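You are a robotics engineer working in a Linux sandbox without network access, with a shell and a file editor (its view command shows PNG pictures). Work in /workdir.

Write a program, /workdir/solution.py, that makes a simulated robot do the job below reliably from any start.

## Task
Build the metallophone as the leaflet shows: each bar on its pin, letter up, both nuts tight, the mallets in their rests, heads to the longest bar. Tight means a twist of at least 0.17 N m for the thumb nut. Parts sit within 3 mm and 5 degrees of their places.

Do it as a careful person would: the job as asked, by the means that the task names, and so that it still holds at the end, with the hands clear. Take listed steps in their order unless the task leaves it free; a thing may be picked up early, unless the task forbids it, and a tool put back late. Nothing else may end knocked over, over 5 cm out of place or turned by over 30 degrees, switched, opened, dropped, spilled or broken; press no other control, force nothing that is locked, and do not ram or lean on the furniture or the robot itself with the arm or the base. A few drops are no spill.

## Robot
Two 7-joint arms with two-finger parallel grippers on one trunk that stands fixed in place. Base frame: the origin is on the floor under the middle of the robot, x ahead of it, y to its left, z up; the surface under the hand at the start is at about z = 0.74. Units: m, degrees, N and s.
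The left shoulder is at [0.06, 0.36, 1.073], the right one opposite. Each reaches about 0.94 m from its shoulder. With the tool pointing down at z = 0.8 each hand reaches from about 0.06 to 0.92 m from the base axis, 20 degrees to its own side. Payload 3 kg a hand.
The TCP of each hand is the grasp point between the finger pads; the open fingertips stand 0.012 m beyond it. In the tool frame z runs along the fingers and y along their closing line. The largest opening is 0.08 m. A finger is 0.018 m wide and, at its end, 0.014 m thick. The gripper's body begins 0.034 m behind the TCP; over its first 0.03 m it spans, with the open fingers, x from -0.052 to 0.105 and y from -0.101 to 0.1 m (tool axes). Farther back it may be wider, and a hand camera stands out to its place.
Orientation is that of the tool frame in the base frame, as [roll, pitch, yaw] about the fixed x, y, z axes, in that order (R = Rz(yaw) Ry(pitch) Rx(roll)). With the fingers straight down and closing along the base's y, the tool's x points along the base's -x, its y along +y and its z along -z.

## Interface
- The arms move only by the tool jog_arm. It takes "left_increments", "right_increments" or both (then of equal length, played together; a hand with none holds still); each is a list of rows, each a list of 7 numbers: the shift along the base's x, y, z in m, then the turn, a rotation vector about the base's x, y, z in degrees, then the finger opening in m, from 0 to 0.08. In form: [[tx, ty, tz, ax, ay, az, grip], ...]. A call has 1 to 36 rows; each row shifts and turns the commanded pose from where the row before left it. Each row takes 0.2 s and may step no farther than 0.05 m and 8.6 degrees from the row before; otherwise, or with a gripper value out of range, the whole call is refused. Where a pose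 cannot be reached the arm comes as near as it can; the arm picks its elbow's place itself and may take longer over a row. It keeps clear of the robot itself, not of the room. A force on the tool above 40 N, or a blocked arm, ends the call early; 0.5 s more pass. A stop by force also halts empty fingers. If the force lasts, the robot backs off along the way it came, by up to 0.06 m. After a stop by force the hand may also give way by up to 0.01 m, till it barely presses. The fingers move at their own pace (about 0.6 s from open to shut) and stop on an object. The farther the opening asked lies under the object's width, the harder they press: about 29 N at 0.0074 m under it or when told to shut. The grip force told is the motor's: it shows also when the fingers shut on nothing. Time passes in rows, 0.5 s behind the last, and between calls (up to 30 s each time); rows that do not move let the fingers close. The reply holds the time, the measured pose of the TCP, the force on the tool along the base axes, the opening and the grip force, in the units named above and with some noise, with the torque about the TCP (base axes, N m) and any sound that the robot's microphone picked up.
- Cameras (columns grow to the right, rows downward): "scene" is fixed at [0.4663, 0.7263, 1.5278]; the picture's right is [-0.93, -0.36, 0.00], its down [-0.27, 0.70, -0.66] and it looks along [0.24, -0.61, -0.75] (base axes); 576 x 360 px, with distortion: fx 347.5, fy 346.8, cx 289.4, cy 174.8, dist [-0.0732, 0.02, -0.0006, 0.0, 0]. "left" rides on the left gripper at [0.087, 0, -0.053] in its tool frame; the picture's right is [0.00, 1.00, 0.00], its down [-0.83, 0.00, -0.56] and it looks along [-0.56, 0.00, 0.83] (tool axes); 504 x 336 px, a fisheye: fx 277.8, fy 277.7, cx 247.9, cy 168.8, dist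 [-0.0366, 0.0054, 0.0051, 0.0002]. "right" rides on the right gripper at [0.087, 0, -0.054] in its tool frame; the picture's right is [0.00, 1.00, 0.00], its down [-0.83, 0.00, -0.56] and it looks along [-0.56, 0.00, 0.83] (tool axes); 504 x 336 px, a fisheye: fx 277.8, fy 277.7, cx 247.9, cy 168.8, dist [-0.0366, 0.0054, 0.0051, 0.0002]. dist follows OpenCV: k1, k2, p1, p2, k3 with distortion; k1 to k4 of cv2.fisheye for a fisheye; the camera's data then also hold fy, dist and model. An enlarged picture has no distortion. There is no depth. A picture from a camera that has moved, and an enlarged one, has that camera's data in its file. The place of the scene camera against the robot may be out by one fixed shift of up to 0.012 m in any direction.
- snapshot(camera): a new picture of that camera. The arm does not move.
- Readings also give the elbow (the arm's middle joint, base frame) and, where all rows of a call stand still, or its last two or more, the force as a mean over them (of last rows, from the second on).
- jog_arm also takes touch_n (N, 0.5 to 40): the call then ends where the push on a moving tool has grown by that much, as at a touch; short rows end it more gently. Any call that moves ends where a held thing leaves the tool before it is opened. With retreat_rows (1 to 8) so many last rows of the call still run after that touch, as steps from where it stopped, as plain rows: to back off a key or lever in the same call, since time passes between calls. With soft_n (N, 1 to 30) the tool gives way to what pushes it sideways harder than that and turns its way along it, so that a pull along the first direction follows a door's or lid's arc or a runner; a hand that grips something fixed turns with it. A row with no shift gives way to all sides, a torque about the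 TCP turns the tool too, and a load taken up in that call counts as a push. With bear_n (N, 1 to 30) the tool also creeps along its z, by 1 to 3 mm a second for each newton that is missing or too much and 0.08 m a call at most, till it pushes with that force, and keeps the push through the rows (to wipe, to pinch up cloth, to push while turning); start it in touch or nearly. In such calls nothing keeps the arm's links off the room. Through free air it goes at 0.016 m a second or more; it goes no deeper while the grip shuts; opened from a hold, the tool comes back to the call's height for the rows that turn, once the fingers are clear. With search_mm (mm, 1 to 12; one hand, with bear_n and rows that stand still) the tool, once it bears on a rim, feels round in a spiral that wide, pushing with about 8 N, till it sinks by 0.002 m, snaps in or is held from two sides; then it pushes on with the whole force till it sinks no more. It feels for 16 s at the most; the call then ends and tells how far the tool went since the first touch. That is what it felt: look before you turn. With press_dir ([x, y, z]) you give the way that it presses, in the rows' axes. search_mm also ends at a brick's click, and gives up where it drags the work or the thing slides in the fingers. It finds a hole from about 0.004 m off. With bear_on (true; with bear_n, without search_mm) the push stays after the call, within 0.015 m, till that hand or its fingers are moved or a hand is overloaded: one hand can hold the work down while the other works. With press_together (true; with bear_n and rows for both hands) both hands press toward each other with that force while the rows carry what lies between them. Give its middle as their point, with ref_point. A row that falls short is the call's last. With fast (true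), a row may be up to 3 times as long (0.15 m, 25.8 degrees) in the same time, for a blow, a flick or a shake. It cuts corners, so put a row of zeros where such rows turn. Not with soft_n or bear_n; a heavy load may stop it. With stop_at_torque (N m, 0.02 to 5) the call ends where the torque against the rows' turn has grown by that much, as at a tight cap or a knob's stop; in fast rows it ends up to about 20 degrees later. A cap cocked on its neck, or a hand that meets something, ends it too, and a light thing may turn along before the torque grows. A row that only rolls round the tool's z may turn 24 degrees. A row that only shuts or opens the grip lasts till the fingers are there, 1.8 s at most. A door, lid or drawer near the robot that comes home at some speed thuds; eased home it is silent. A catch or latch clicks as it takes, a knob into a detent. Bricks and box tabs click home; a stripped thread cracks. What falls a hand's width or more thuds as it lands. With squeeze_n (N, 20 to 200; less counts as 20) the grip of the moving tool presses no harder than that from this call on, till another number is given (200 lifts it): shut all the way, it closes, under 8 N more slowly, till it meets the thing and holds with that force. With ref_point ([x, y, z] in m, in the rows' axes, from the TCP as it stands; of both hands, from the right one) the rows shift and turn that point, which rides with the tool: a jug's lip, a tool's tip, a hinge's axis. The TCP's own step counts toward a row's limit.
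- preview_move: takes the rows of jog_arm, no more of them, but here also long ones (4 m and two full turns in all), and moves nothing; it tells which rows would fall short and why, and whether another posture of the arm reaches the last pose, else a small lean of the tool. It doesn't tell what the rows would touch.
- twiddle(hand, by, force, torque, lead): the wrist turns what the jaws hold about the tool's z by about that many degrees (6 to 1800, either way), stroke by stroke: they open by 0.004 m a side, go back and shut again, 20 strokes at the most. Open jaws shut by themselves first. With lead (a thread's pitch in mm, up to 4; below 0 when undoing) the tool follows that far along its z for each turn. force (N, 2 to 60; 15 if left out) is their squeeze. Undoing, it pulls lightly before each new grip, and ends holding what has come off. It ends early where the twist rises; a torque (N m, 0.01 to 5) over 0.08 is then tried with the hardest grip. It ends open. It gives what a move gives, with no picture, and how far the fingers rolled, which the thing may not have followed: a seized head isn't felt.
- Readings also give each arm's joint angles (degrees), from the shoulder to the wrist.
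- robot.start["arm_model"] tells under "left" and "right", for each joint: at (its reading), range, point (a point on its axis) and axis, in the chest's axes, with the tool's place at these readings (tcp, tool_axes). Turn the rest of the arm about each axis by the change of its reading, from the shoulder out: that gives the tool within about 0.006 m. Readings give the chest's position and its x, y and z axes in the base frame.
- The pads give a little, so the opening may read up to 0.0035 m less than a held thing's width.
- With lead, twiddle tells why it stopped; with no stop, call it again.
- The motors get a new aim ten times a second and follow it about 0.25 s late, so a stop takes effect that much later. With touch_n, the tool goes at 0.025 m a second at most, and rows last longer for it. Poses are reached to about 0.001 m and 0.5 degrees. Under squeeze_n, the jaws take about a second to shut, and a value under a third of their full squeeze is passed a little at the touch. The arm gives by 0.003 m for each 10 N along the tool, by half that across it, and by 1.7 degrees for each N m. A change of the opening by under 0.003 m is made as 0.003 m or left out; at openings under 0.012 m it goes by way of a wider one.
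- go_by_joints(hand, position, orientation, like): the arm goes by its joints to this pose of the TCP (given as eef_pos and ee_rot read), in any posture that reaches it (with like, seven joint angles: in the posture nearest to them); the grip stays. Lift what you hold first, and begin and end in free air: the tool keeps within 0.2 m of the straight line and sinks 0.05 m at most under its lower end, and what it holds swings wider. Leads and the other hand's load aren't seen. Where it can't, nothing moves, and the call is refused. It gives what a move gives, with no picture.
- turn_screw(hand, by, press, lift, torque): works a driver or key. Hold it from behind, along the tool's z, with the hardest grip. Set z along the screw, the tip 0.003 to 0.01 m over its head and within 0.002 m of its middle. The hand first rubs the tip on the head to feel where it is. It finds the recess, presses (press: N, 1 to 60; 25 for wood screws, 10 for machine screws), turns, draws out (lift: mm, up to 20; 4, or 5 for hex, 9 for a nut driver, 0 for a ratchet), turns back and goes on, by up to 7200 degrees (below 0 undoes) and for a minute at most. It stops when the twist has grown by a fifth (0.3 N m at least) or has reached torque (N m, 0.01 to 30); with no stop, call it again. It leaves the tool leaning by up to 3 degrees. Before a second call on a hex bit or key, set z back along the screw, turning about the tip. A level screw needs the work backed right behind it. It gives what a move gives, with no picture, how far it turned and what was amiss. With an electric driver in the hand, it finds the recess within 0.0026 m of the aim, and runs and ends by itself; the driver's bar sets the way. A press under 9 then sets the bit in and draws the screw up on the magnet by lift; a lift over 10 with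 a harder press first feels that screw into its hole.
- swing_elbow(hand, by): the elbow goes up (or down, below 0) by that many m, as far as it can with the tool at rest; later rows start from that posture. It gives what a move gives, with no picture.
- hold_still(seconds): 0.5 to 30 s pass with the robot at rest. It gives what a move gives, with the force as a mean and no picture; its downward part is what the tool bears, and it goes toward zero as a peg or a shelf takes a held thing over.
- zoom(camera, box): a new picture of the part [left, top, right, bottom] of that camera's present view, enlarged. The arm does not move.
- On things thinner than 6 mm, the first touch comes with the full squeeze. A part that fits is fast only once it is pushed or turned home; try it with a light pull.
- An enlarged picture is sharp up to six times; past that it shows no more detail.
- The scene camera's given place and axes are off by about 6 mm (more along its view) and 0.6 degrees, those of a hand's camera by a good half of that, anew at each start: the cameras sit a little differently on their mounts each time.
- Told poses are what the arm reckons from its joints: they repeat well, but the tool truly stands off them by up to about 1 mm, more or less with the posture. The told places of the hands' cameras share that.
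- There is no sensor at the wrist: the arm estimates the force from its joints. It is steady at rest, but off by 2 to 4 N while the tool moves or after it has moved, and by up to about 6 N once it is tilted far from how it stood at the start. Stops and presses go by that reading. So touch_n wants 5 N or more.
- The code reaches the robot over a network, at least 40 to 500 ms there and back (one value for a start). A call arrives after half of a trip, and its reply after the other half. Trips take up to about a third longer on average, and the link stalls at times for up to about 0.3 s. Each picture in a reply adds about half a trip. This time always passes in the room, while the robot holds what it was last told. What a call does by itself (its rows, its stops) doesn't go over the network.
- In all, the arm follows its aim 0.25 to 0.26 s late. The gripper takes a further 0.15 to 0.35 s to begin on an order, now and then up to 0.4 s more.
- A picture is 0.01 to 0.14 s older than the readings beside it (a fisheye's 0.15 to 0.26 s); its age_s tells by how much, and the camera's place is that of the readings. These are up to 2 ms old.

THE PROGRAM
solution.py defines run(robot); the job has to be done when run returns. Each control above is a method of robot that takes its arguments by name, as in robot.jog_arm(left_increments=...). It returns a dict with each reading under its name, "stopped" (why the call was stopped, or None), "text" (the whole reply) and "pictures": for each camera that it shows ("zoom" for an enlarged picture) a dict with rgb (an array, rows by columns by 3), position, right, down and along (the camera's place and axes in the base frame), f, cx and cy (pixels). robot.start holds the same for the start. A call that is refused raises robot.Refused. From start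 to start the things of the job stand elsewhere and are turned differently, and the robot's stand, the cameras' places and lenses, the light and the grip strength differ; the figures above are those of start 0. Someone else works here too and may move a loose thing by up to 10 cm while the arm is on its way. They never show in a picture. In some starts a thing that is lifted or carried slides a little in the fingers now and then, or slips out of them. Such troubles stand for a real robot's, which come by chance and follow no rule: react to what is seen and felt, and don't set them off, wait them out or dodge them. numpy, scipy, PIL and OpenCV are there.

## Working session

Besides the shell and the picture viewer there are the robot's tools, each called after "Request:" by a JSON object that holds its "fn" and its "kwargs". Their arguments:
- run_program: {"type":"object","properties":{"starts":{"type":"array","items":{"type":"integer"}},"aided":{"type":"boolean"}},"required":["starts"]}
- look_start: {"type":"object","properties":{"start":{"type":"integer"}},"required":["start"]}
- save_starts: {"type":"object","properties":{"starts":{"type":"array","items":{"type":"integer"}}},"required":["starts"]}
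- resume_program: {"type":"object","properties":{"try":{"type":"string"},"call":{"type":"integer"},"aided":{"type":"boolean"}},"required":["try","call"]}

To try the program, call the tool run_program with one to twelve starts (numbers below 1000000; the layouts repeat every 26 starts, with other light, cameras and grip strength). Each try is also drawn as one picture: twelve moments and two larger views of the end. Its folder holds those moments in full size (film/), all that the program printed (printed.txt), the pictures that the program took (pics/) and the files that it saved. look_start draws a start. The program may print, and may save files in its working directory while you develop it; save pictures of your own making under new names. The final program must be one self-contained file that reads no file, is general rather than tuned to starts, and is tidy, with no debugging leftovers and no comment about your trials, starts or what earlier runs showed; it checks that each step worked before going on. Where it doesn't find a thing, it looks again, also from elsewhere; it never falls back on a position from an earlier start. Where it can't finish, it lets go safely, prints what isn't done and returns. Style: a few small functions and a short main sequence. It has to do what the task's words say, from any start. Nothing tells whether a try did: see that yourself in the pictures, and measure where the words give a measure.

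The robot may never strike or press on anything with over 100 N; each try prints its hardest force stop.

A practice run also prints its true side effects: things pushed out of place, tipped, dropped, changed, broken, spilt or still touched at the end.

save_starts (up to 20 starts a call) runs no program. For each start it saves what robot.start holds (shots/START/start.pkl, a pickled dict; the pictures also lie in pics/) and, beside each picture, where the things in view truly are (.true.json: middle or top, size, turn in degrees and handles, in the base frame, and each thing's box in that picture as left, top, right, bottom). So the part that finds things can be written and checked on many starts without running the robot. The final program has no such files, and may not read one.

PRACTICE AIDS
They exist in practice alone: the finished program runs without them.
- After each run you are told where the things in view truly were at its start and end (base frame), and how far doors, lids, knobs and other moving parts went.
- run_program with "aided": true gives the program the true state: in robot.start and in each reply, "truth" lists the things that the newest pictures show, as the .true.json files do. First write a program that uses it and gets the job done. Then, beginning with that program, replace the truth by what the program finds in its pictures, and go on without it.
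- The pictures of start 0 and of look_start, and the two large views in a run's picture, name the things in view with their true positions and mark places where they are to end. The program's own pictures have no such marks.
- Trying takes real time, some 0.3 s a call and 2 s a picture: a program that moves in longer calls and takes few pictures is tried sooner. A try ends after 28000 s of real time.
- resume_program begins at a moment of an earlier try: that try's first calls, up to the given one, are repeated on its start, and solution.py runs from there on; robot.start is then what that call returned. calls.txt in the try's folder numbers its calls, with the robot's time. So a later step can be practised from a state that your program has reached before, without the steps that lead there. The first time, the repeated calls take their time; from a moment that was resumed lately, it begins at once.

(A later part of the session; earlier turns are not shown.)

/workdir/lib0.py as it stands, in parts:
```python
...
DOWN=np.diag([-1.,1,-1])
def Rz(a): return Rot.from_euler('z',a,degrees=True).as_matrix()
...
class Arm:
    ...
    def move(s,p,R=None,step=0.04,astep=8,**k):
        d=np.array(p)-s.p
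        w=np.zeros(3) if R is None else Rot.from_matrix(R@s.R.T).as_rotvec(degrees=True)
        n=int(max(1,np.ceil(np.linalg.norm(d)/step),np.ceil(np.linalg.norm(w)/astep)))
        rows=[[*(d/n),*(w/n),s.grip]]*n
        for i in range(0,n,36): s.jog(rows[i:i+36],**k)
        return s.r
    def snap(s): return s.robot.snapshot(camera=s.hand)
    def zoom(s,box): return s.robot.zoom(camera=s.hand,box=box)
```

View /workdir/tmp/a.png

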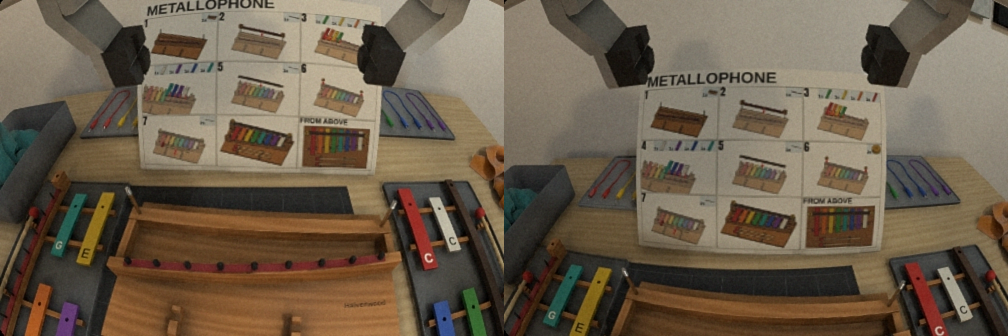

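View /workdir/tmp/b.png

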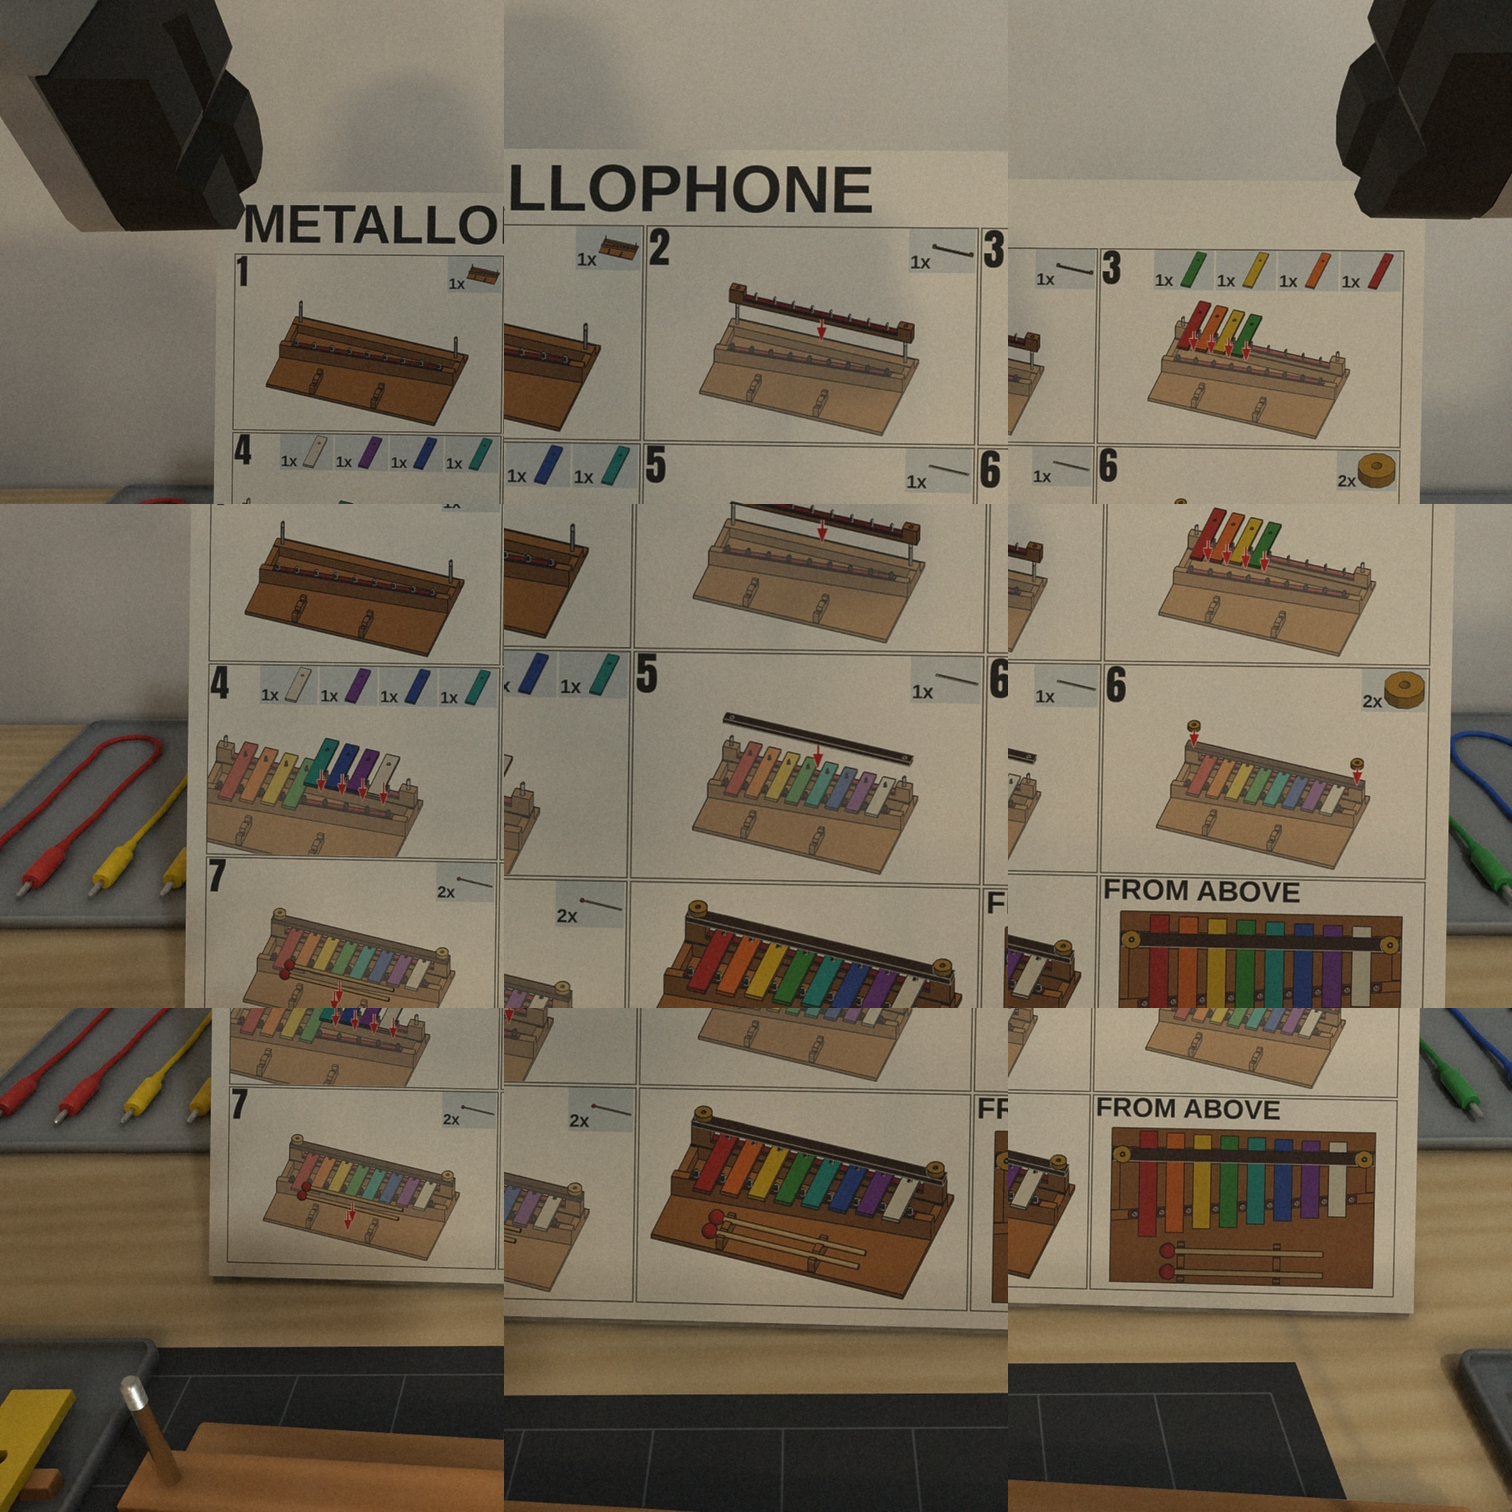

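```bash
cd /workdir; cat runs/005_start18/pics/005_left.json; echo; for i in 006 011 015; do cat runs/005_start18/pics/${i}_zoom.json; echo; done
cat lib0.py > solution.py; cat >> solution.py <<'E'
def project(c,P):
    P=np.atleast_2d(P)-c['position']; q=P@np.array([c['right'],c['down'],c['along']]).T
    r=np.hypot(q[:,0],q[:,1]); th=np.arctan2(r,q[:,2]); k=c['dist']
    td=th*(1+k[0]*th**2+k[1]*th**4+k[2]*th**6+k[3]*th**8)
    return np.c_[c['cx']+c['f']*td*q[:,0]/r,c['cy']+c['fy']*td*q[:,1]/r]
LOG=[]
def look(A,pts,size):
    r=A.snap(); c=r['pictures'][A.hand]; LOG.append((A.r,r))
    for P in pts:
        u,v=project(c,P)[0]
        if not(20<u<484 and 20<v<316): continue
        h=size/2
        try:
            r=A.zoom([max(0,int(u-h)),max(0,int(v-h)),min(504,int(u+h)),min(336,int(v+h))]); LOG.append((A.r,r))
        except robot_.Refused as e: print(e)
def run(robot):
    global robot_; robot_=robot
    L=Arm(robot,'left'); Rr=Arm(robot,'right')
    Rr.move([0.5,-0.45,1.05])
    C=np.array([0.736,0.079,0.74]); F=Rz(-84)
    W=lambda x,y,z: C+F@np.array([x,y,z])
    pts=[W(-.168,.073,.06),W(.168,.073,.06),W(-.12,0,.04),W(.12,0.02,.04),W(0,0.01,.04),W(-.07,-.07,.02),W(.07,-.07,.02)]
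    L.move([0.72,0.08,1.0],DOWN); look(L,pts,110)
    L.move([0.70,0.22,0.93],DOWN); look(L,pts,130)
    L.move([0.74,0.10,0.98],Rz(-90)@DOWN); look(L,pts,110)
    L.move([0.70,0.10,0.98],Rz(-180)@DOWN); look(L,pts,110)
    L.move([0.70,0.13,0.98],DOWN@Rz(90)); 
    L.move([0.70,0.13,0.98],DOWN); 
    L.move([0.70,0.03,0.98],Rz(80)@DOWN); look(L,pts,110)
    pts=[[.597,.438,.78],[.933,.438,.78],[.7,.438,.78],[.82,.438,.78],[.608,.481,.755],[.87,.483,.76],[.7,.483,.76],[.68,.36,.76],[.86,.36,.76]]
    L.move([0.76,0.40,0.96],Rz(90)@DOWN); look(L,pts,110)
    L.move([0.76,0.40,0.98],DOWN); look(L,pts,110)
    L.move([0.66,0.42,0.90],DOWN); look(L,pts,110)
    L.move([0.76,0.44,0.96],Rz(-90)@DOWN); look(L,pts,110)
    pts=[[.586,-.29,.76],[.922,-.284,.76],[.597,-.332,.755],[.68,-.2,.76],[.85,-.2,.76]]
    Rr.move([0.74,-0.26,0.98],DOWN); look(Rr,pts,110)
    Rr.move([0.74,-0.26,0.96],Rz(-90)@DOWN); look(Rr,pts,110)
    pickle.dump(LOG,open('log.pkl','wb'))
E
```

```text
{"position": [0.6796, 0.131, 1.0898], "right": [0.0034, 1.0, -0.0002], "down": [0.5083, -0.0016, 0.8612], "along": [0.8612, -0.003, -0.5083], "f": 277.8, "cx": 247.9, "cy": 168.8, "fy": 277.7, "dist": [-0.0366, 0.0054, 0.0051, 0.0002], "model": "fisheye", "age_s": 0.179}
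{"position": [0.6793, 0.1309, 1.09], "right": [0.0034, 1.0, -0.0003], "down": [0.5076, -0.0016, 0.8616], "along": [0.8616, -0.0031, -0.5077], "f": 966.8, "cx": 566.3, "cy": 525.8, "age_s": 0.195}
{"position": [0.6792, 0.131, 1.09], "right": [0.0034, 1.0, -0.0002], "down": [0.5078, -0.0016, 0.8615], "along": [0.8614, -0.0031, -0.5079], "f": 1134.6, "cx": 199.1, "cy": 246.6, "age_s": 0.196}
{"position": [0.6792, 0.131, 1.09], "right": [0.0033, 1.0, -0.0003], "down": [0.508, -0.0015, 0.8614], "along": [0.8614, -0.003, -0.508], "f": 885.5, "cx": -136.3, "cy": -18.2, "age_s": 0.196}
```

Request:
{"fn": "run_program", "kwargs": {"starts": [19], "aided": true}}

```text
start 19: the program ran to its end; ended at 46 s after 98 calls; force stops 0; side effects: none; picture: runs/006_start19/film.png
truly, at the start (base frame, m): metallophone frame middle [0.736, 0.079, 0.784], turned -84.0 degrees; pin rail middle [0.765, 0.438, 0.77], turned 0.0 degrees; keeper strip middle [0.754, -0.287, 0.759], turned 1.0 degrees; red tone bar middle [0.845, -0.174, 0.757], turned -89.0 degrees; orange tone bar middle [0.673, 0.385, 0.757], turned -90.0 degrees; yellow tone bar middle [0.858, 0.327, 0.757], turned -90.0 degrees; green tone bar middle [0.66, -0.235, 0.757], turned -89.0 degrees; teal tone bar middle [0.858, 0.385, 0.757], turned -90.0 degrees; blue tone bar middle [0.659, -0.177, 0.757], turned -89.0 degrees; purple tone bar middle [0.673, 0.327, 0.757], turned -90.0 degrees; white tone bar middle [0.845, -0.232, 0.757], turned -89.0 degrees; mallet middle [0.765, 0.483, 0.758], turned 180.0 degrees; mallet middle [0.754, -0.332, 0.758], turned -179.0 degrees; thumb nut middle [0.608, 0.481, 0.751], turned 180.0 degrees; thumb nut middle [0.597, -0.332, 0.751],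 turned -179.0 degrees; pin rail tray middle [0.765, 0.403, 0.749], turned -90.0 degrees
truly, at the end (base frame, m): metallophone frame middle [0.736, 0.079, 0.784], turned -84.0 degrees; pin rail middle [0.765, 0.438, 0.77], turned 0.0 degrees; keeper strip middle [0.754, -0.287, 0.759], turned 1.0 degrees; red tone bar middle [0.845, -0.174, 0.757], turned -89.0 degrees; orange tone bar middle [0.673, 0.385, 0.757], turned -90.0 degrees; yellow tone bar middle [0.858, 0.327, 0.757], turned -90.0 degrees; green tone bar middle [0.66, -0.235, 0.757], turned -89.0 degrees; teal tone bar middle [0.858, 0.385, 0.757], turned -90.0 degrees; blue tone bar middle [0.659, -0.177, 0.757], turned -89.0 degrees; purple tone bar middle [0.673, 0.327, 0.757], turned -90.0 degrees; white tone bar middle [0.845, -0.232, 0.757], turned -89.0 degrees; mallet middle [0.765, 0.483, 0.758], turned 180.0 degrees; mallet middle [0.754, -0.332, 0.758], turned -179.0 degrees; thumb nut middle [0.608, 0.481, 0.751], turned 180.0 degrees; thumb nut middle [0.597, -0.332, 0.751], turned -179.0 degrees; keeper tray middle [0.753, -0.252, 0.749], turned -89.0 degrees
jog right 6 {} t 1.8 [0.4998, -0.4505, 1.0495] [179.8, 0.0, -179.9] F [1.8, 0.4, 0.6] w 0.0802 0.0 None
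jog left 6 {} t 3.6 [0.7205, 0.0802, 1.0007] [179.9, -0.1, 180.0] F [0.3, 1.1, 0.1] w 0.0802 0.0 None
jog left 4 {} t 6.1 [0.6991, 0.2191, 0.9293] [-179.8, 0.1, 179.9] F [1.3, 0.9, 0.9] w 0.0802 0.0 None
jog left 12 {} t 10.2 [0.7401, 0.1015, 0.9799] [-180.0, 0.1, 89.9] F [0.0, -2.2, -0.7] w 0.0802 0.0 None
jog left 12 {} t 14.0 [0.7008, 0.1002, 0.9801] [179.7, 0.0, -0.2] F [0.3, -0.8, -0.2] w 0.0802 0.0 None
jog left 12 {} t 18.1 [0.6998, 0.1301, 0.9803] [-179.6, -0.2, 90.6] F [2.4, -1.3, -0.3] w 0.0802 0.0 None
jog left 12 {} t 21.1 [0.6993, 0.1303, 0.9804] [180.0, 0.1, -179.8] F [0.3, -0.8, -0.8] w 0.0802 0.1 None
jog left 10 {} t 23.6 [0.7008, 0.0309, 0.9801] [179.7, 0.0, -100.2] F [2.1, -0.4, 1.7] w 0.0802 0.1 None
jog left 10 {} t 27.4 [0.76, 0.3988, 0.9602] [-179.8, -0.2, -90.4] F [-0.3, 1.5, -1.2] w 0.0802 0.1 None
jog left 12 {} t 31.8 [0.7597, 0.4005, 0.9788] [179.8, 0.1, -179.9] F [1.9, -2.1, 0.2] w 0.0802 0.1 None
jog left 4 {} t 34.1 [0.6598, 0.4203, 0.8999] [179.8, 0.2, -179.8] F [1.3, 1.0, 2.2] w 0.0802 0.0 None
jog left 12 {} t 38.5 [0.7593, 0.4399, 0.9604] [-179.8, -0.1, 89.8] F [-0.3, 0.8, -0.4] w 0.0802 0.0 None
jog right 8 {} t 42.1 [0.7404, -0.2589, 0.9809] [-179.9, -0.2, -180.0] F [-0.3, -2.9, 0.2] w 0.0802 0.0 None
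jog right 12 {} t 45.7 [0.7397, -0.2603, 0.9603] [-179.9, 0.2, 89.8] F [0.5, -1.2, 1.2] w 0.0802 0.1 None
```

```bash
cd /workdir; ls runs/006_start19 runs/006_start19/pics | grep -v json | tr '\n' ' '; cat > mont.py <<'E'
import cv2,numpy as np,sys,glob,os
def mont(files,out,cols=3,scale=1.0,flip=False):
    ims=[]
    for f in files:
        im=cv2.imread(f) if isinstance(f,str) else f
        if flip: im=im[::-1,::-1]
        im=cv2.resize(im,None,fx=scale,fy=scale,interpolation=cv2.INTER_AREA if scale<1 else cv2.INTER_CUBIC)
        if isinstance(f,str): cv2.putText(im,os.path.basename(f)[:-4],(3,14),0,0.5,(0,255,255),1)
        ims.append(im)
    h=max(i.shape[0] for i in ims); w=max(i.shape[1] for i in ims)
    rows=(len(ims)+cols-1)//cols
    M=np.zeros((rows*h,cols*w,3),np.uint8)
    for k,i in enumerate(ims): M[k//cols*h:k//cols*h+i.shape[0],k%cols*w:k%cols*w+i.shape[1]]=i
    cv2.imwrite(out,M)
if __name__=='__main__':
    mont(sys.argv[4:],sys.argv[1],int(sys.argv[2]),float(sys.argv[3]))
E
python3 mont.py tmp/a.png 3 1 $(ls runs/006_start19/pics/*_left.png runs/006_start19/pics/*_right.png| grep -v 000_)
```

```text
runs/006_start19: calls.txt film film.png log.pkl pics printed.txt solution.py  runs/006_start19/pics: 000_left.png 000_right.png 000_scene.png 003_left.png 004_zoom.png 005_zoom.png 006_zoom.png 007_zoom.png 008_zoom.png 009_zoom.png 010_zoom.png 013_left.png 014_zoom.png 015_zoom.png 016_zoom.png 017_zoom.png 018_zoom.png 019_zoom.png 020_zoom.png 022_left.png 023_zoom.png 024_zoom.png 025_zoom.png 026_zoom.png 027_zoom.png 030_left.png 031_zoom.png 032_zoom.png 033_zoom.png 034_zoom.png 035_zoom.png 036_zoom.png 041_left.png 042_zoom.png 043_zoom.png 044_zoom.png 045_zoom.png 046_zoom.png 047_zoom.png 048_zoom.png 051_left.png 052_zoom.png 053_zoom.png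 054_zoom.png 055_zoom.png 056_zoom.png 057_zoom.png 058_zoom.png 059_zoom.png 060_zoom.png 062_left.png 063_zoom.png 064_zoom.png 065_zoom.png 066_zoom.png 068_zoom.png 069_zoom.png 071_left.png 072_zoom.png 073_zoom.png 074_zoom.png 075_zoom.png 076_zoom.png 077_zoom.png 078_zoom.png 079_zoom.png 080_zoom.png 083_left.png 084_zoom.png 085_zoom.png 086_zoom.png 087_zoom.png 088_zoom.png 089_zoom.png 090_zoom.png 091_zoom.png 092_zoom.png 094_right.png 095_zoom.png 096_zoom.png 097_zoom.png 100_right.png 101_zoom.png 102_zoom.png 103_zoom.png 104_zoom.png 105_zoom.png 
```

View /workdir/tmp/a.png

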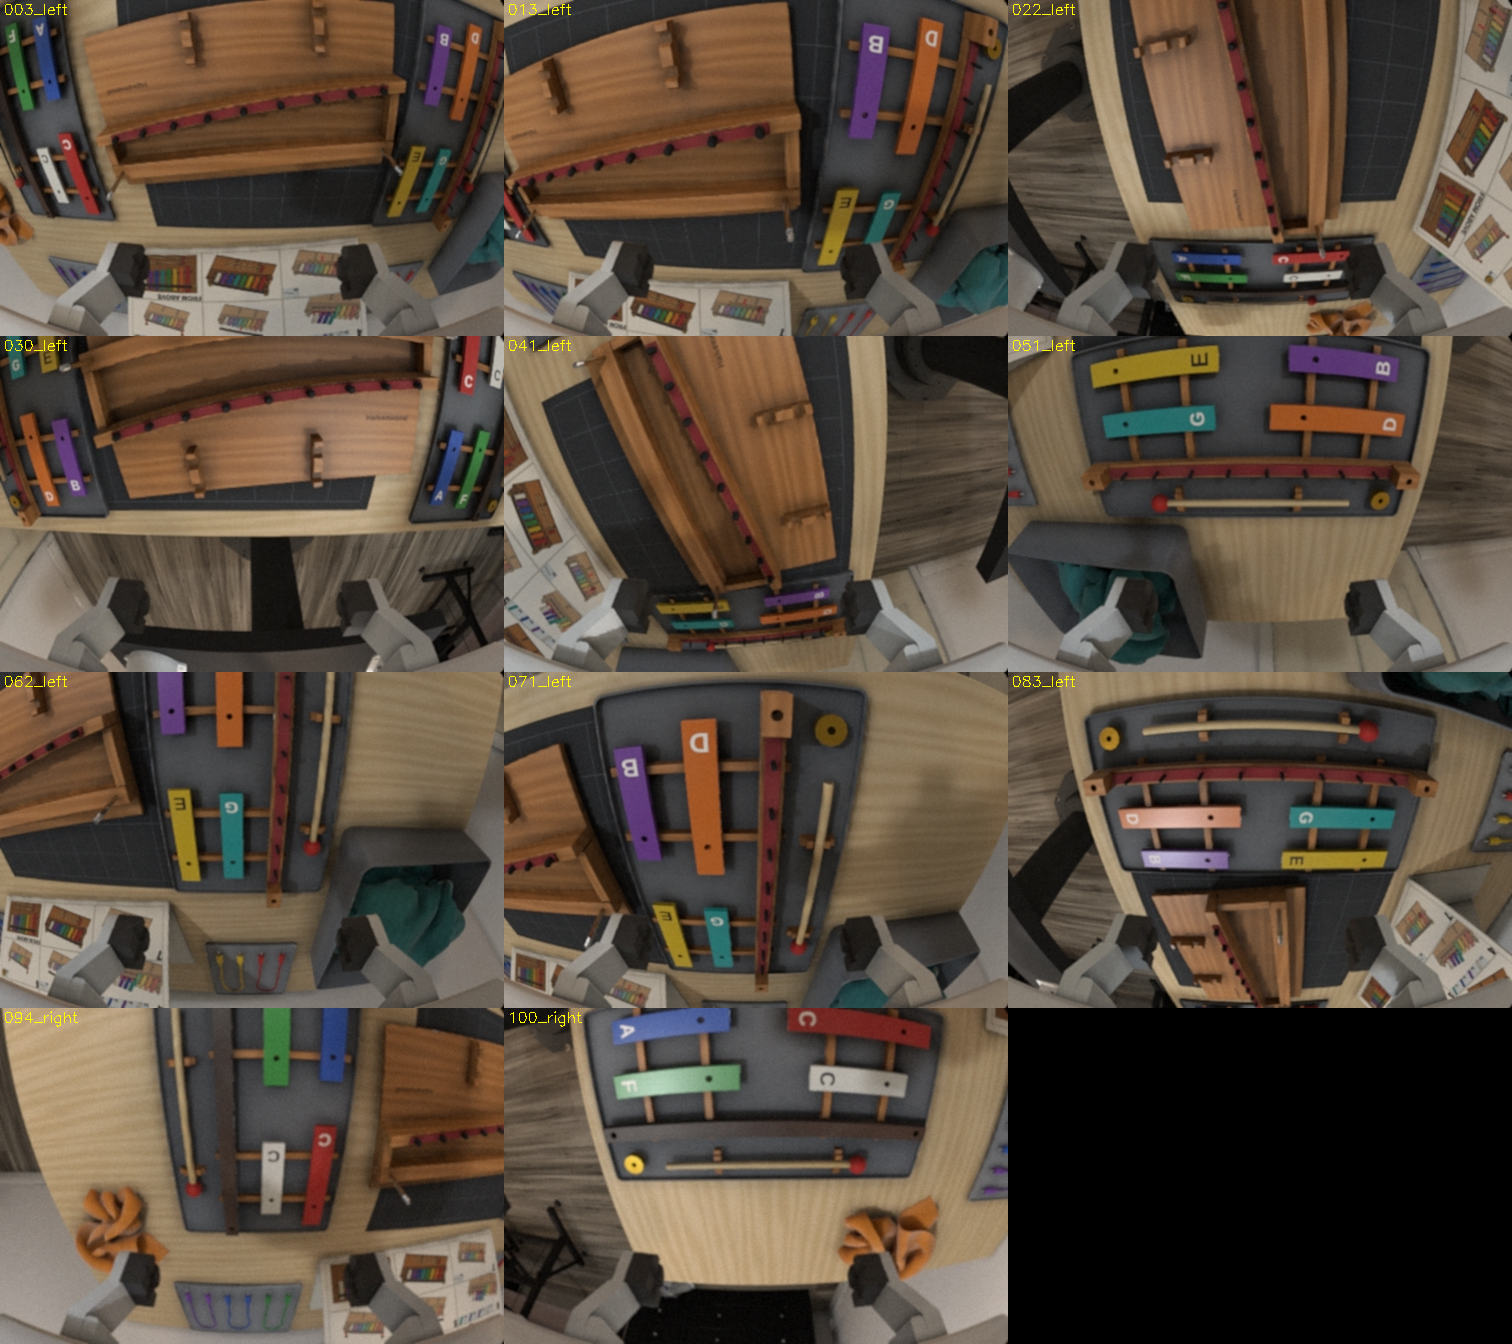

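```bash
cd /workdir; P=runs/006_start19/pics; python3 mont.py tmp/a.png 3 1 $P/{004,005,006,007,008,009,014,016,019}_zoom.png;  python3 mont.py tmp/b.png 3 1 $P/{023,024,031,032,042,043,044,045,048}_zoom.png; python3 mont.py tmp/c.png 3 1 $P/{052,053,054,056,057,072,076,077,101}_zoom.png
```

```text
(no output)
```

View /workdir/tmp/a.png

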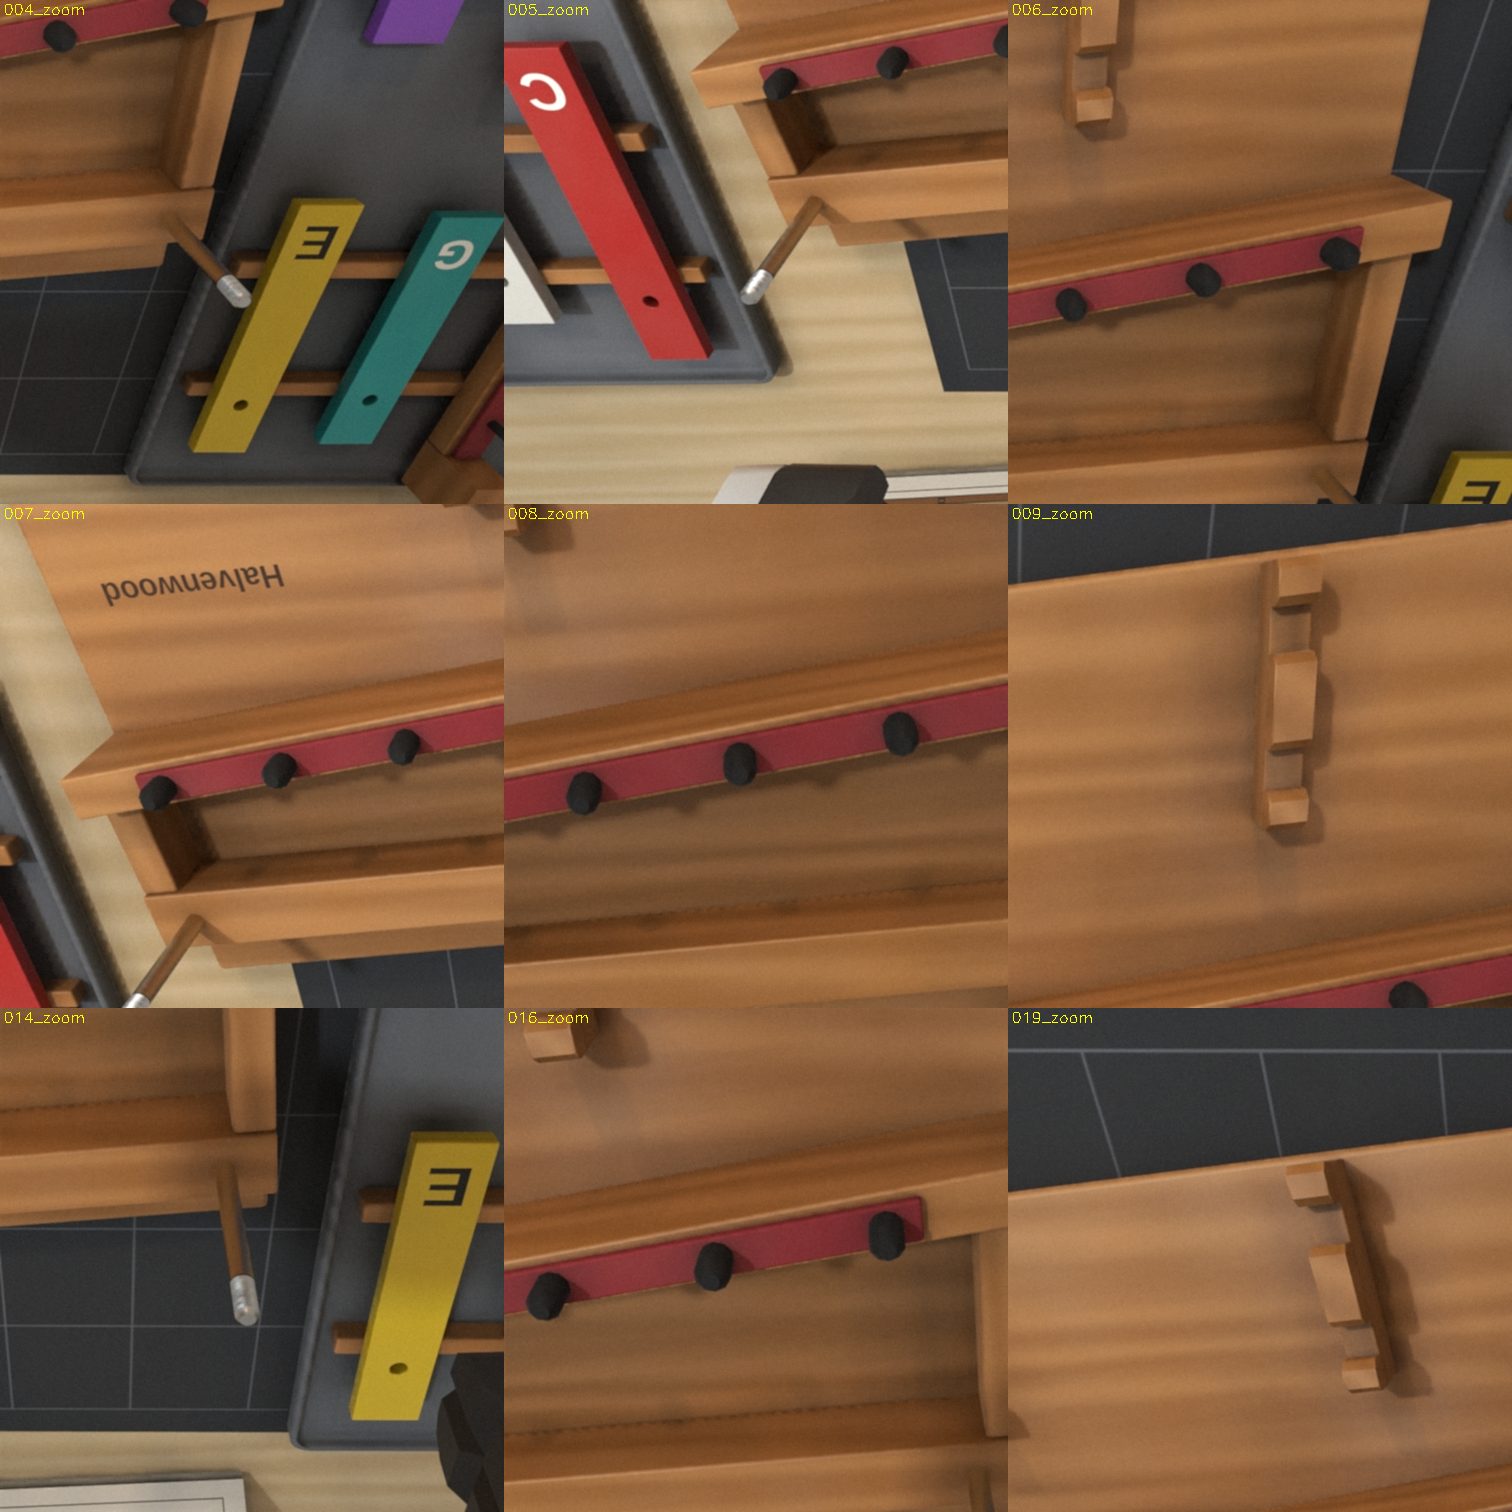

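View /workdir/tmp/b.png

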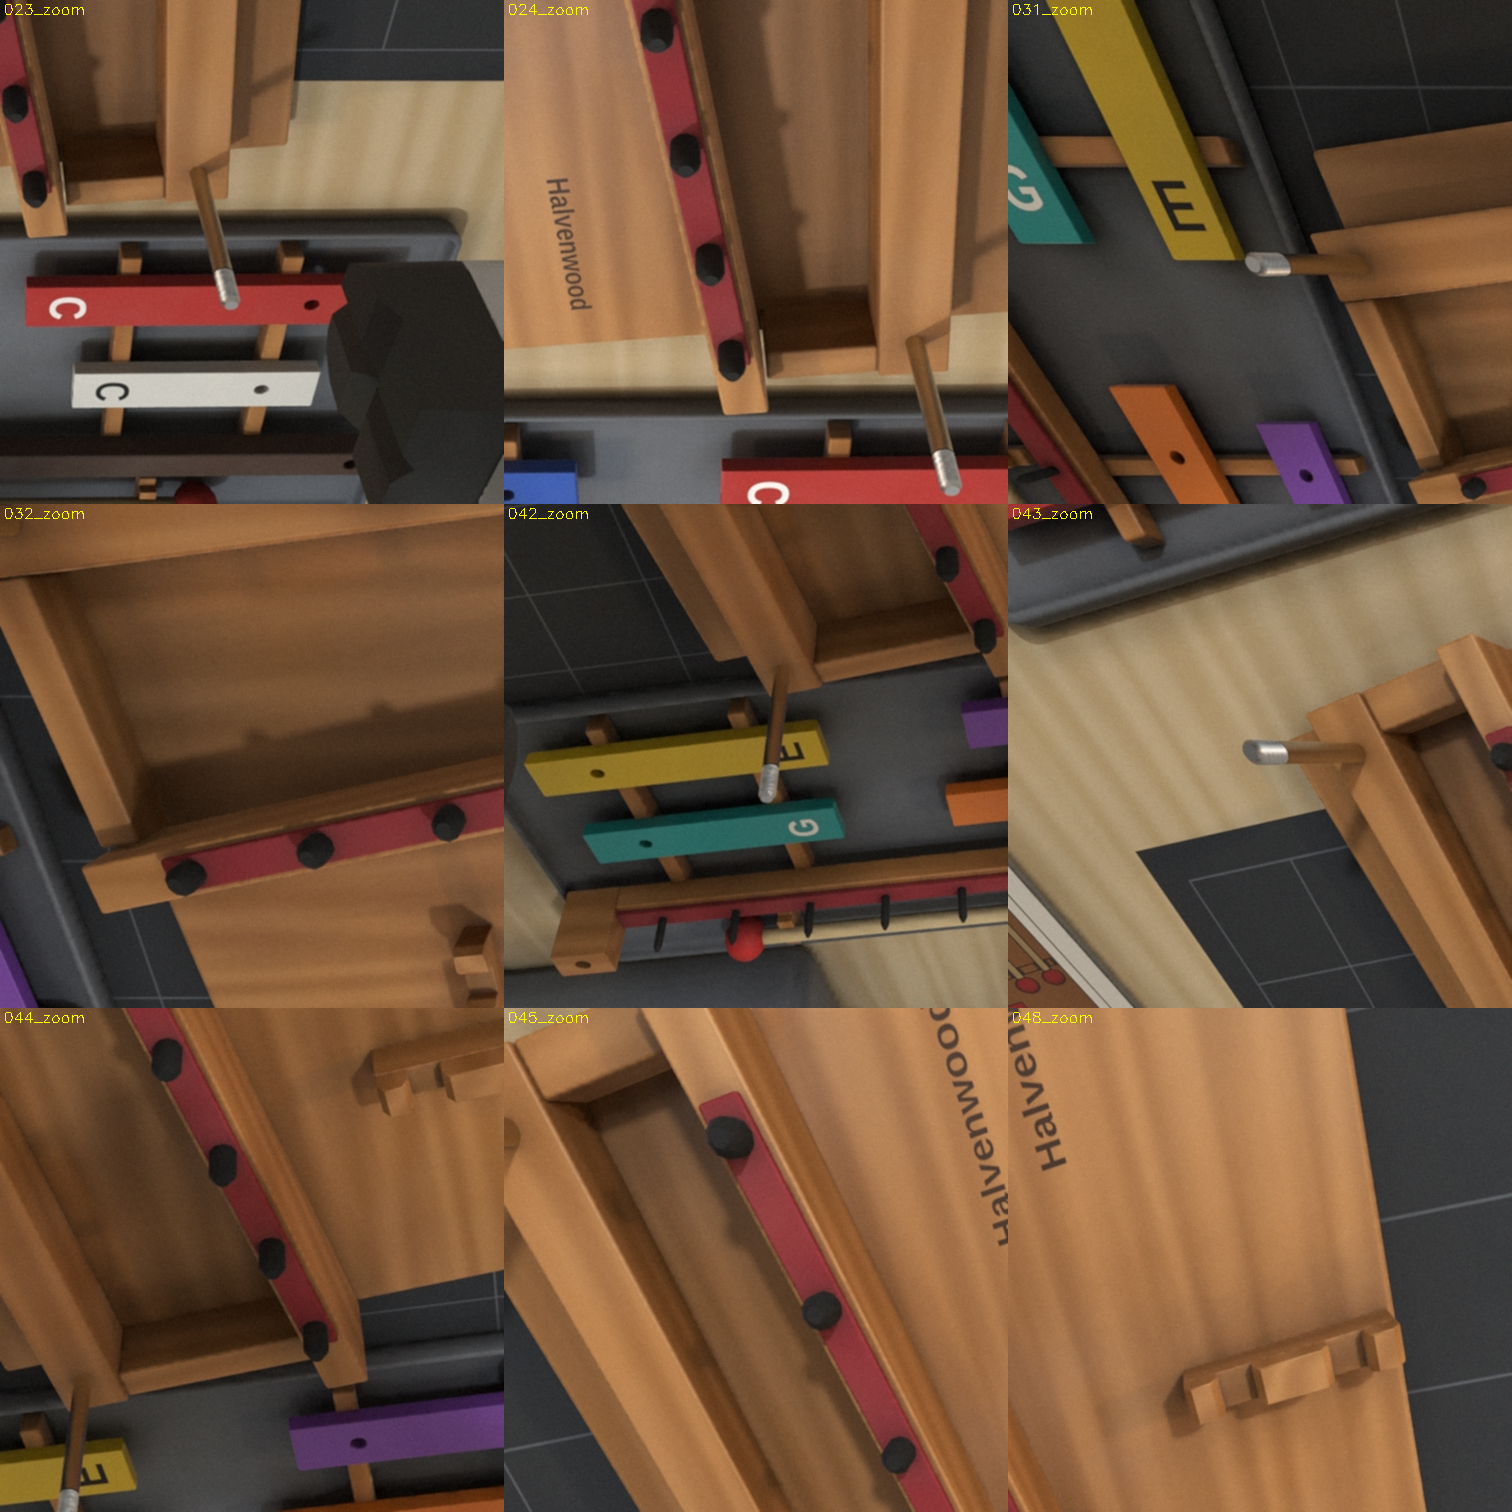

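View /workdir/tmp/c.png

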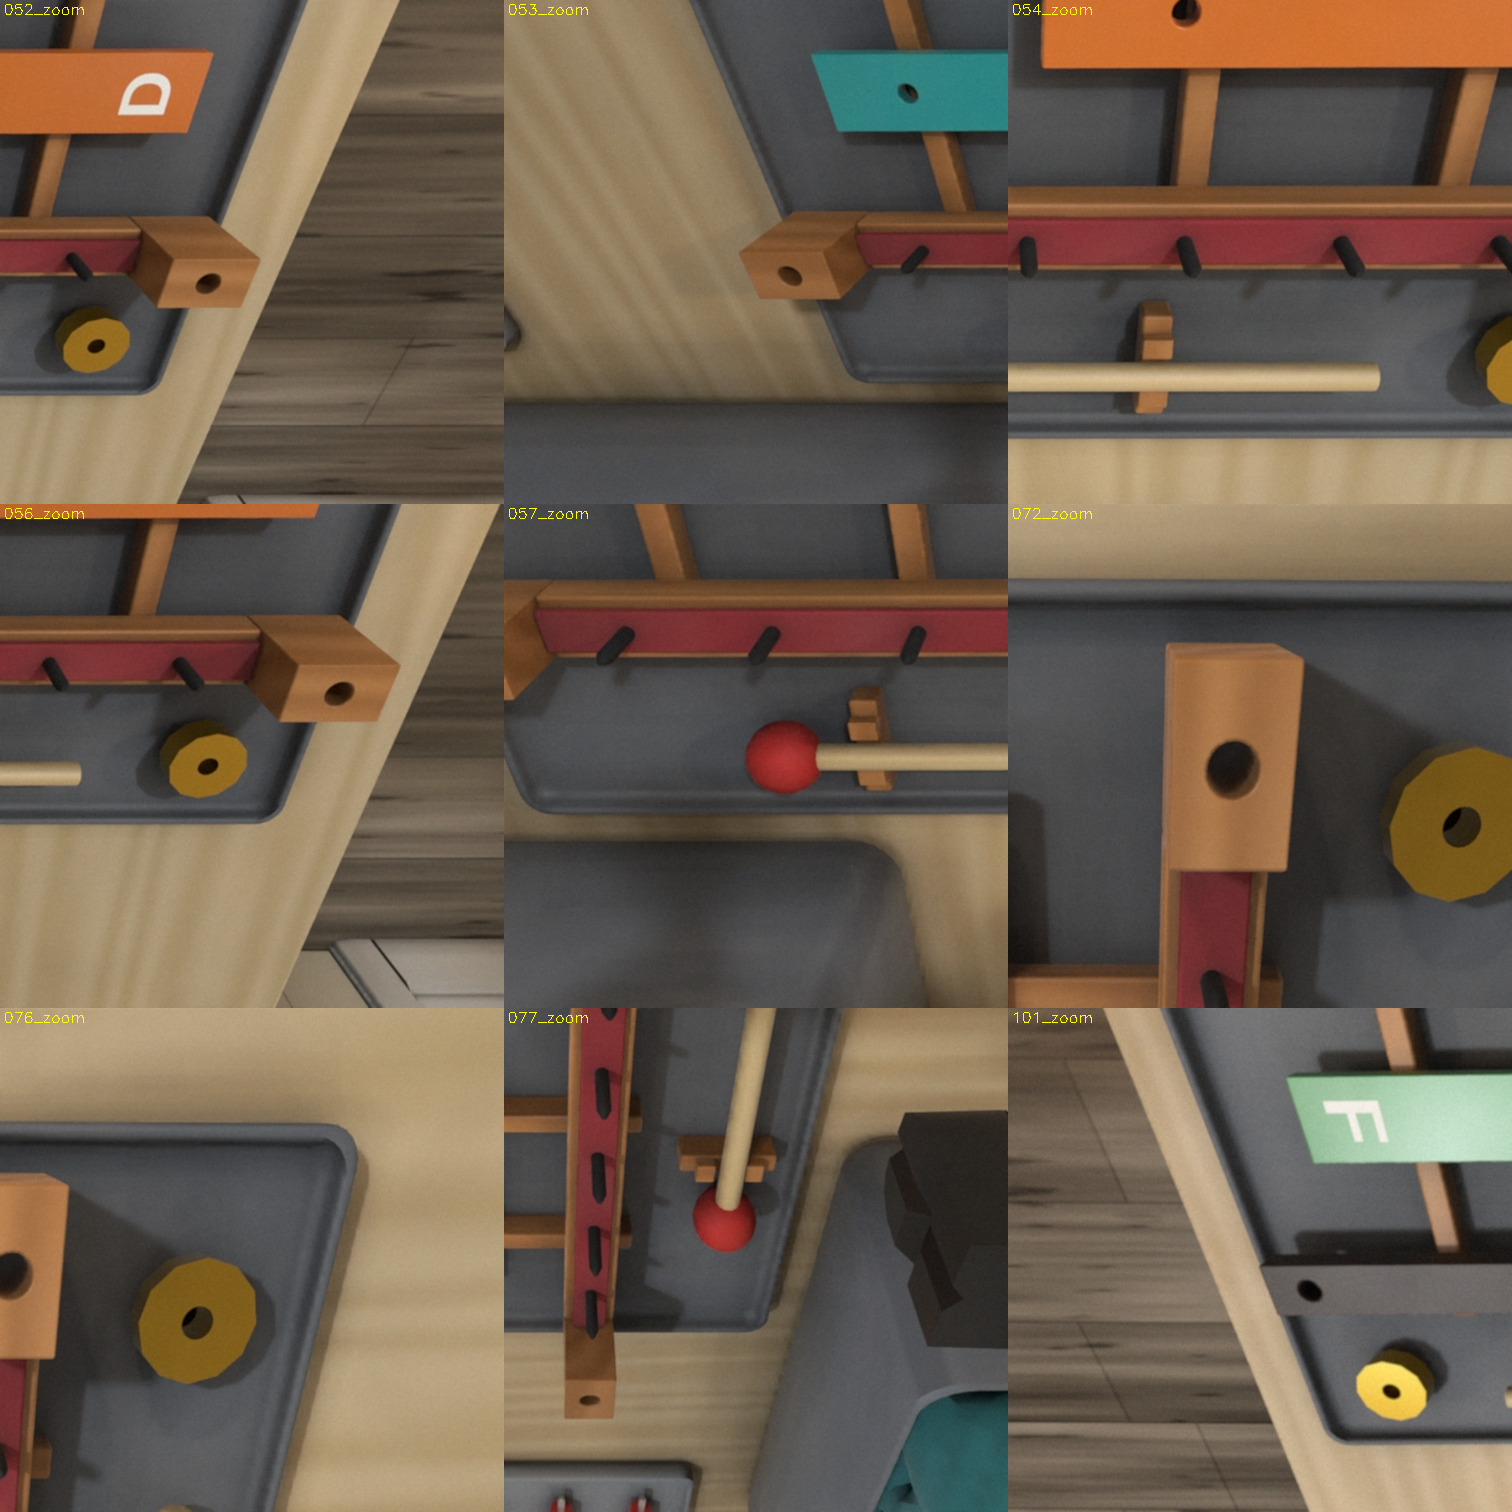

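```bash
cd /workdir; cat > vis0.py <<'E'
import numpy as np, cv2, pickle
from scipy.spatial.transform import Rotation as Rot
from scipy.optimize import least_squares
def rv(v): return Rot.from_rotvec(v).as_matrix()
def Rz(a): return Rot.from_euler('z',a,degrees=True).as_matrix()
class View:
    def __init__(s,pic,hand=None):
        s.pic=pic; s.hand=hand; s.rgb=pic['rgb']; s.cal=np.zeros(6)
        A=np.array([pic['right'],pic['down'],pic['along']]); u,_,vt=np.linalg.svd(A); s.A0=u@vt; s.p0=np.array(pic['position'])
    def pose(s,cal=None):
        cal=s.cal if cal is None else cal
        return s.p0+cal[:3]@s.A0, rv(cal[3:])@s.A0
    def project(s,P,cal=None):
        p,A=s.pose(cal); c=s.pic
        q=(np.asarray(P)-p)@A.T
        x,y,z=q[...,0],q[...,1],q[...,2]
        if c.get('model')=='fisheye':
            r=np.hypot(x,y)+1e-12; th=np.arctan2(r,z); k=c['dist']
            g=th*(1+k[0]*th**2+k[1]*th**4+k[2]*th**6+k[3]*th**8)/r
        else:
            g=1/np.maximum(z,1e-6)
            if 'dist' in c:
                r2=(x*x+y*y)*g*g; k=c['dist']; g=g*(1+k[0]*r2+k[1]*r2*r2)
        return np.stack([c['cx']+c['f']*g*x,c['cy']+c.get('fy',c['f'])*g*y],-1)
    def ray(s,uv,cal=None):
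        p,A=s.pose(cal); c=s.pic
        return p,np.array([(uv[0]-c['cx'])/c['f'],(uv[1]-c['cy'])/c['f'],1])@A
    def onplane(s,uv,z,cal=None):
        p,d=s.ray(uv,cal); return p+d*(z-p[2])/d[2]
    def ortho(s,C,yaw,xr,yr,z,res):
        X,Y=np.meshgrid(np.arange(xr[0],xr[1],res),np.arange(yr[1],yr[0],-res))
        P=np.stack([X,Y,X*0],-1)@Rz(yaw).T+[C[0],C[1],z]
        uv=s.project(P).astype(np.float32)
        return cv2.remap(s.rgb,uv[...,0],uv[...,1],cv2.INTER_LINEAR)
def load(run):
    import json,glob,os
    V={}
    for f in sorted(glob.glob(run+'/pics/*.png')):
        j=json.load(open(f[:-4]+'.json')); j['rgb']=cv2.imread(f)[...,::-1].copy(); V[os.path.basename(f)[:-4]]=View(j)
    return V
E
cat > cal0.py <<'E'
from vis0 import *
V=load('runs/006_start19')
def px(m,k,x,y): return (x-k%3*504,y-k//3*504)
# hand-read features: name -> [(picture,u,v)]
obs={
'yh':[('004',240.5,405),('014',398.5,1368.5-1008),('042',597.5-504,773-504)],
'th':[('004',369.5,399.5),('042',645.5-504,843.5-504),('053',908-504,93)],
'rh':[('005',650.5-504,301),('023',311.5,304.5)],
'ph':[('031',1305.5-1008,476),('044',358.5,1443-1008)],
'oh':[('031',1177.5-1008,457.5),('054',1186.5-1008,12)],
'r0':[('052',208.5,283.5),('056',339.5,692.5-504),('072',1233-1008,769-504)],
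'r1':[('053',790-504,275.5),('042',583-504,964.5-504),('077',590-504,1400-1008)],
'n':[('052',96,346),('056',207.5,766.5-504),('072',1462-1008,826.5-504),('076',197.5,1323-1008)],
's0':[('004',241,300),('014',247,1317-1008),('031',1254-1008,263),('042',767-504,797-504)],
's1':[('005',749-504,299),('023',231,304),('024',952-504,490),('043',1252-1008,749-504)],
}
names=list(obs)
def res(x):
    cal=x[:6]; P=x[6:].reshape(-1,3); r=[]
    for n,p in zip(names,P):
        for k,u,v in obs[n]: r+=list((V[k+'_zoom'].project(p,cal)-(u,v))*(0.3 if n[0]=='s' else 1))
        if n[1:]=='h': r.append((p[2]-0.760)*3000)
    return np.r_[r,cal[:3]*100,cal[3:]*50]
P0=[V[obs[n][0][0]+'_zoom'].onplane(obs[n][0][1:],0.77) for n in names]
s=least_squares(res,np.r_[np.zeros(6),np.ravel(P0)],x_scale=1e-3)
print(s.x[:3]*1000,np.degrees(s.x[3:6]),np.round(res(s.x),1))
for n,p in zip(names,s.x[6:].reshape(-1,3)): print(n,np.round(p*1000,1))
np.save('tmp/cal19.npy',s.x[:6])
E
python3 cal0.py
```

```text
[ 2.14211191  0.65989411 -4.88187054] [-1.08794732e-01 -3.88247194e-05 -3.40070861e-02] [ 1.6  2.1 -2.6 -1.2  0.9  2.2 -1.5 -1.3  1.6  1.4  0.2  0.3  0.4 -0.
 -0.9 -0.2  0.5 -1.3  0.5 -0.4 -1.9  1.5 -0.8  0.7  0.5 -0.4  0.1  0.3
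  0.3  0.7 -2.1 -0.6  1.9 -0.  -0.  -0.9  0.6  0.5  0.8 -0.7 -1.3  0.3
 -1.6  0.1  0.7 -0.3  0.5  0.8 -0.4  0.8  0.9 -0.7 -0.9 -0.  -0.5  0.5
  0.2 -1.  -0.5 -0.2 -0.4 -0.2 -0.4 -0.9  0.9  0.2  0.1 -0.5 -0.1 -0.
 -0. ]
yh [896.1 327.2 759.5]
th [892.1 383.3 760. ]
rh [ 887.  -176.   760.2]
ph [702.8 326.6 760.2]
oh [711.1 384.2 760.1]
r0 [594.8 437.6 788.3]
r1 [936.8 436.5 787. ]
n [608.1 480.7 759.5]
s0 [789.7 255.5 828.4]
s1 [825.6 -83.9 829.6]
```

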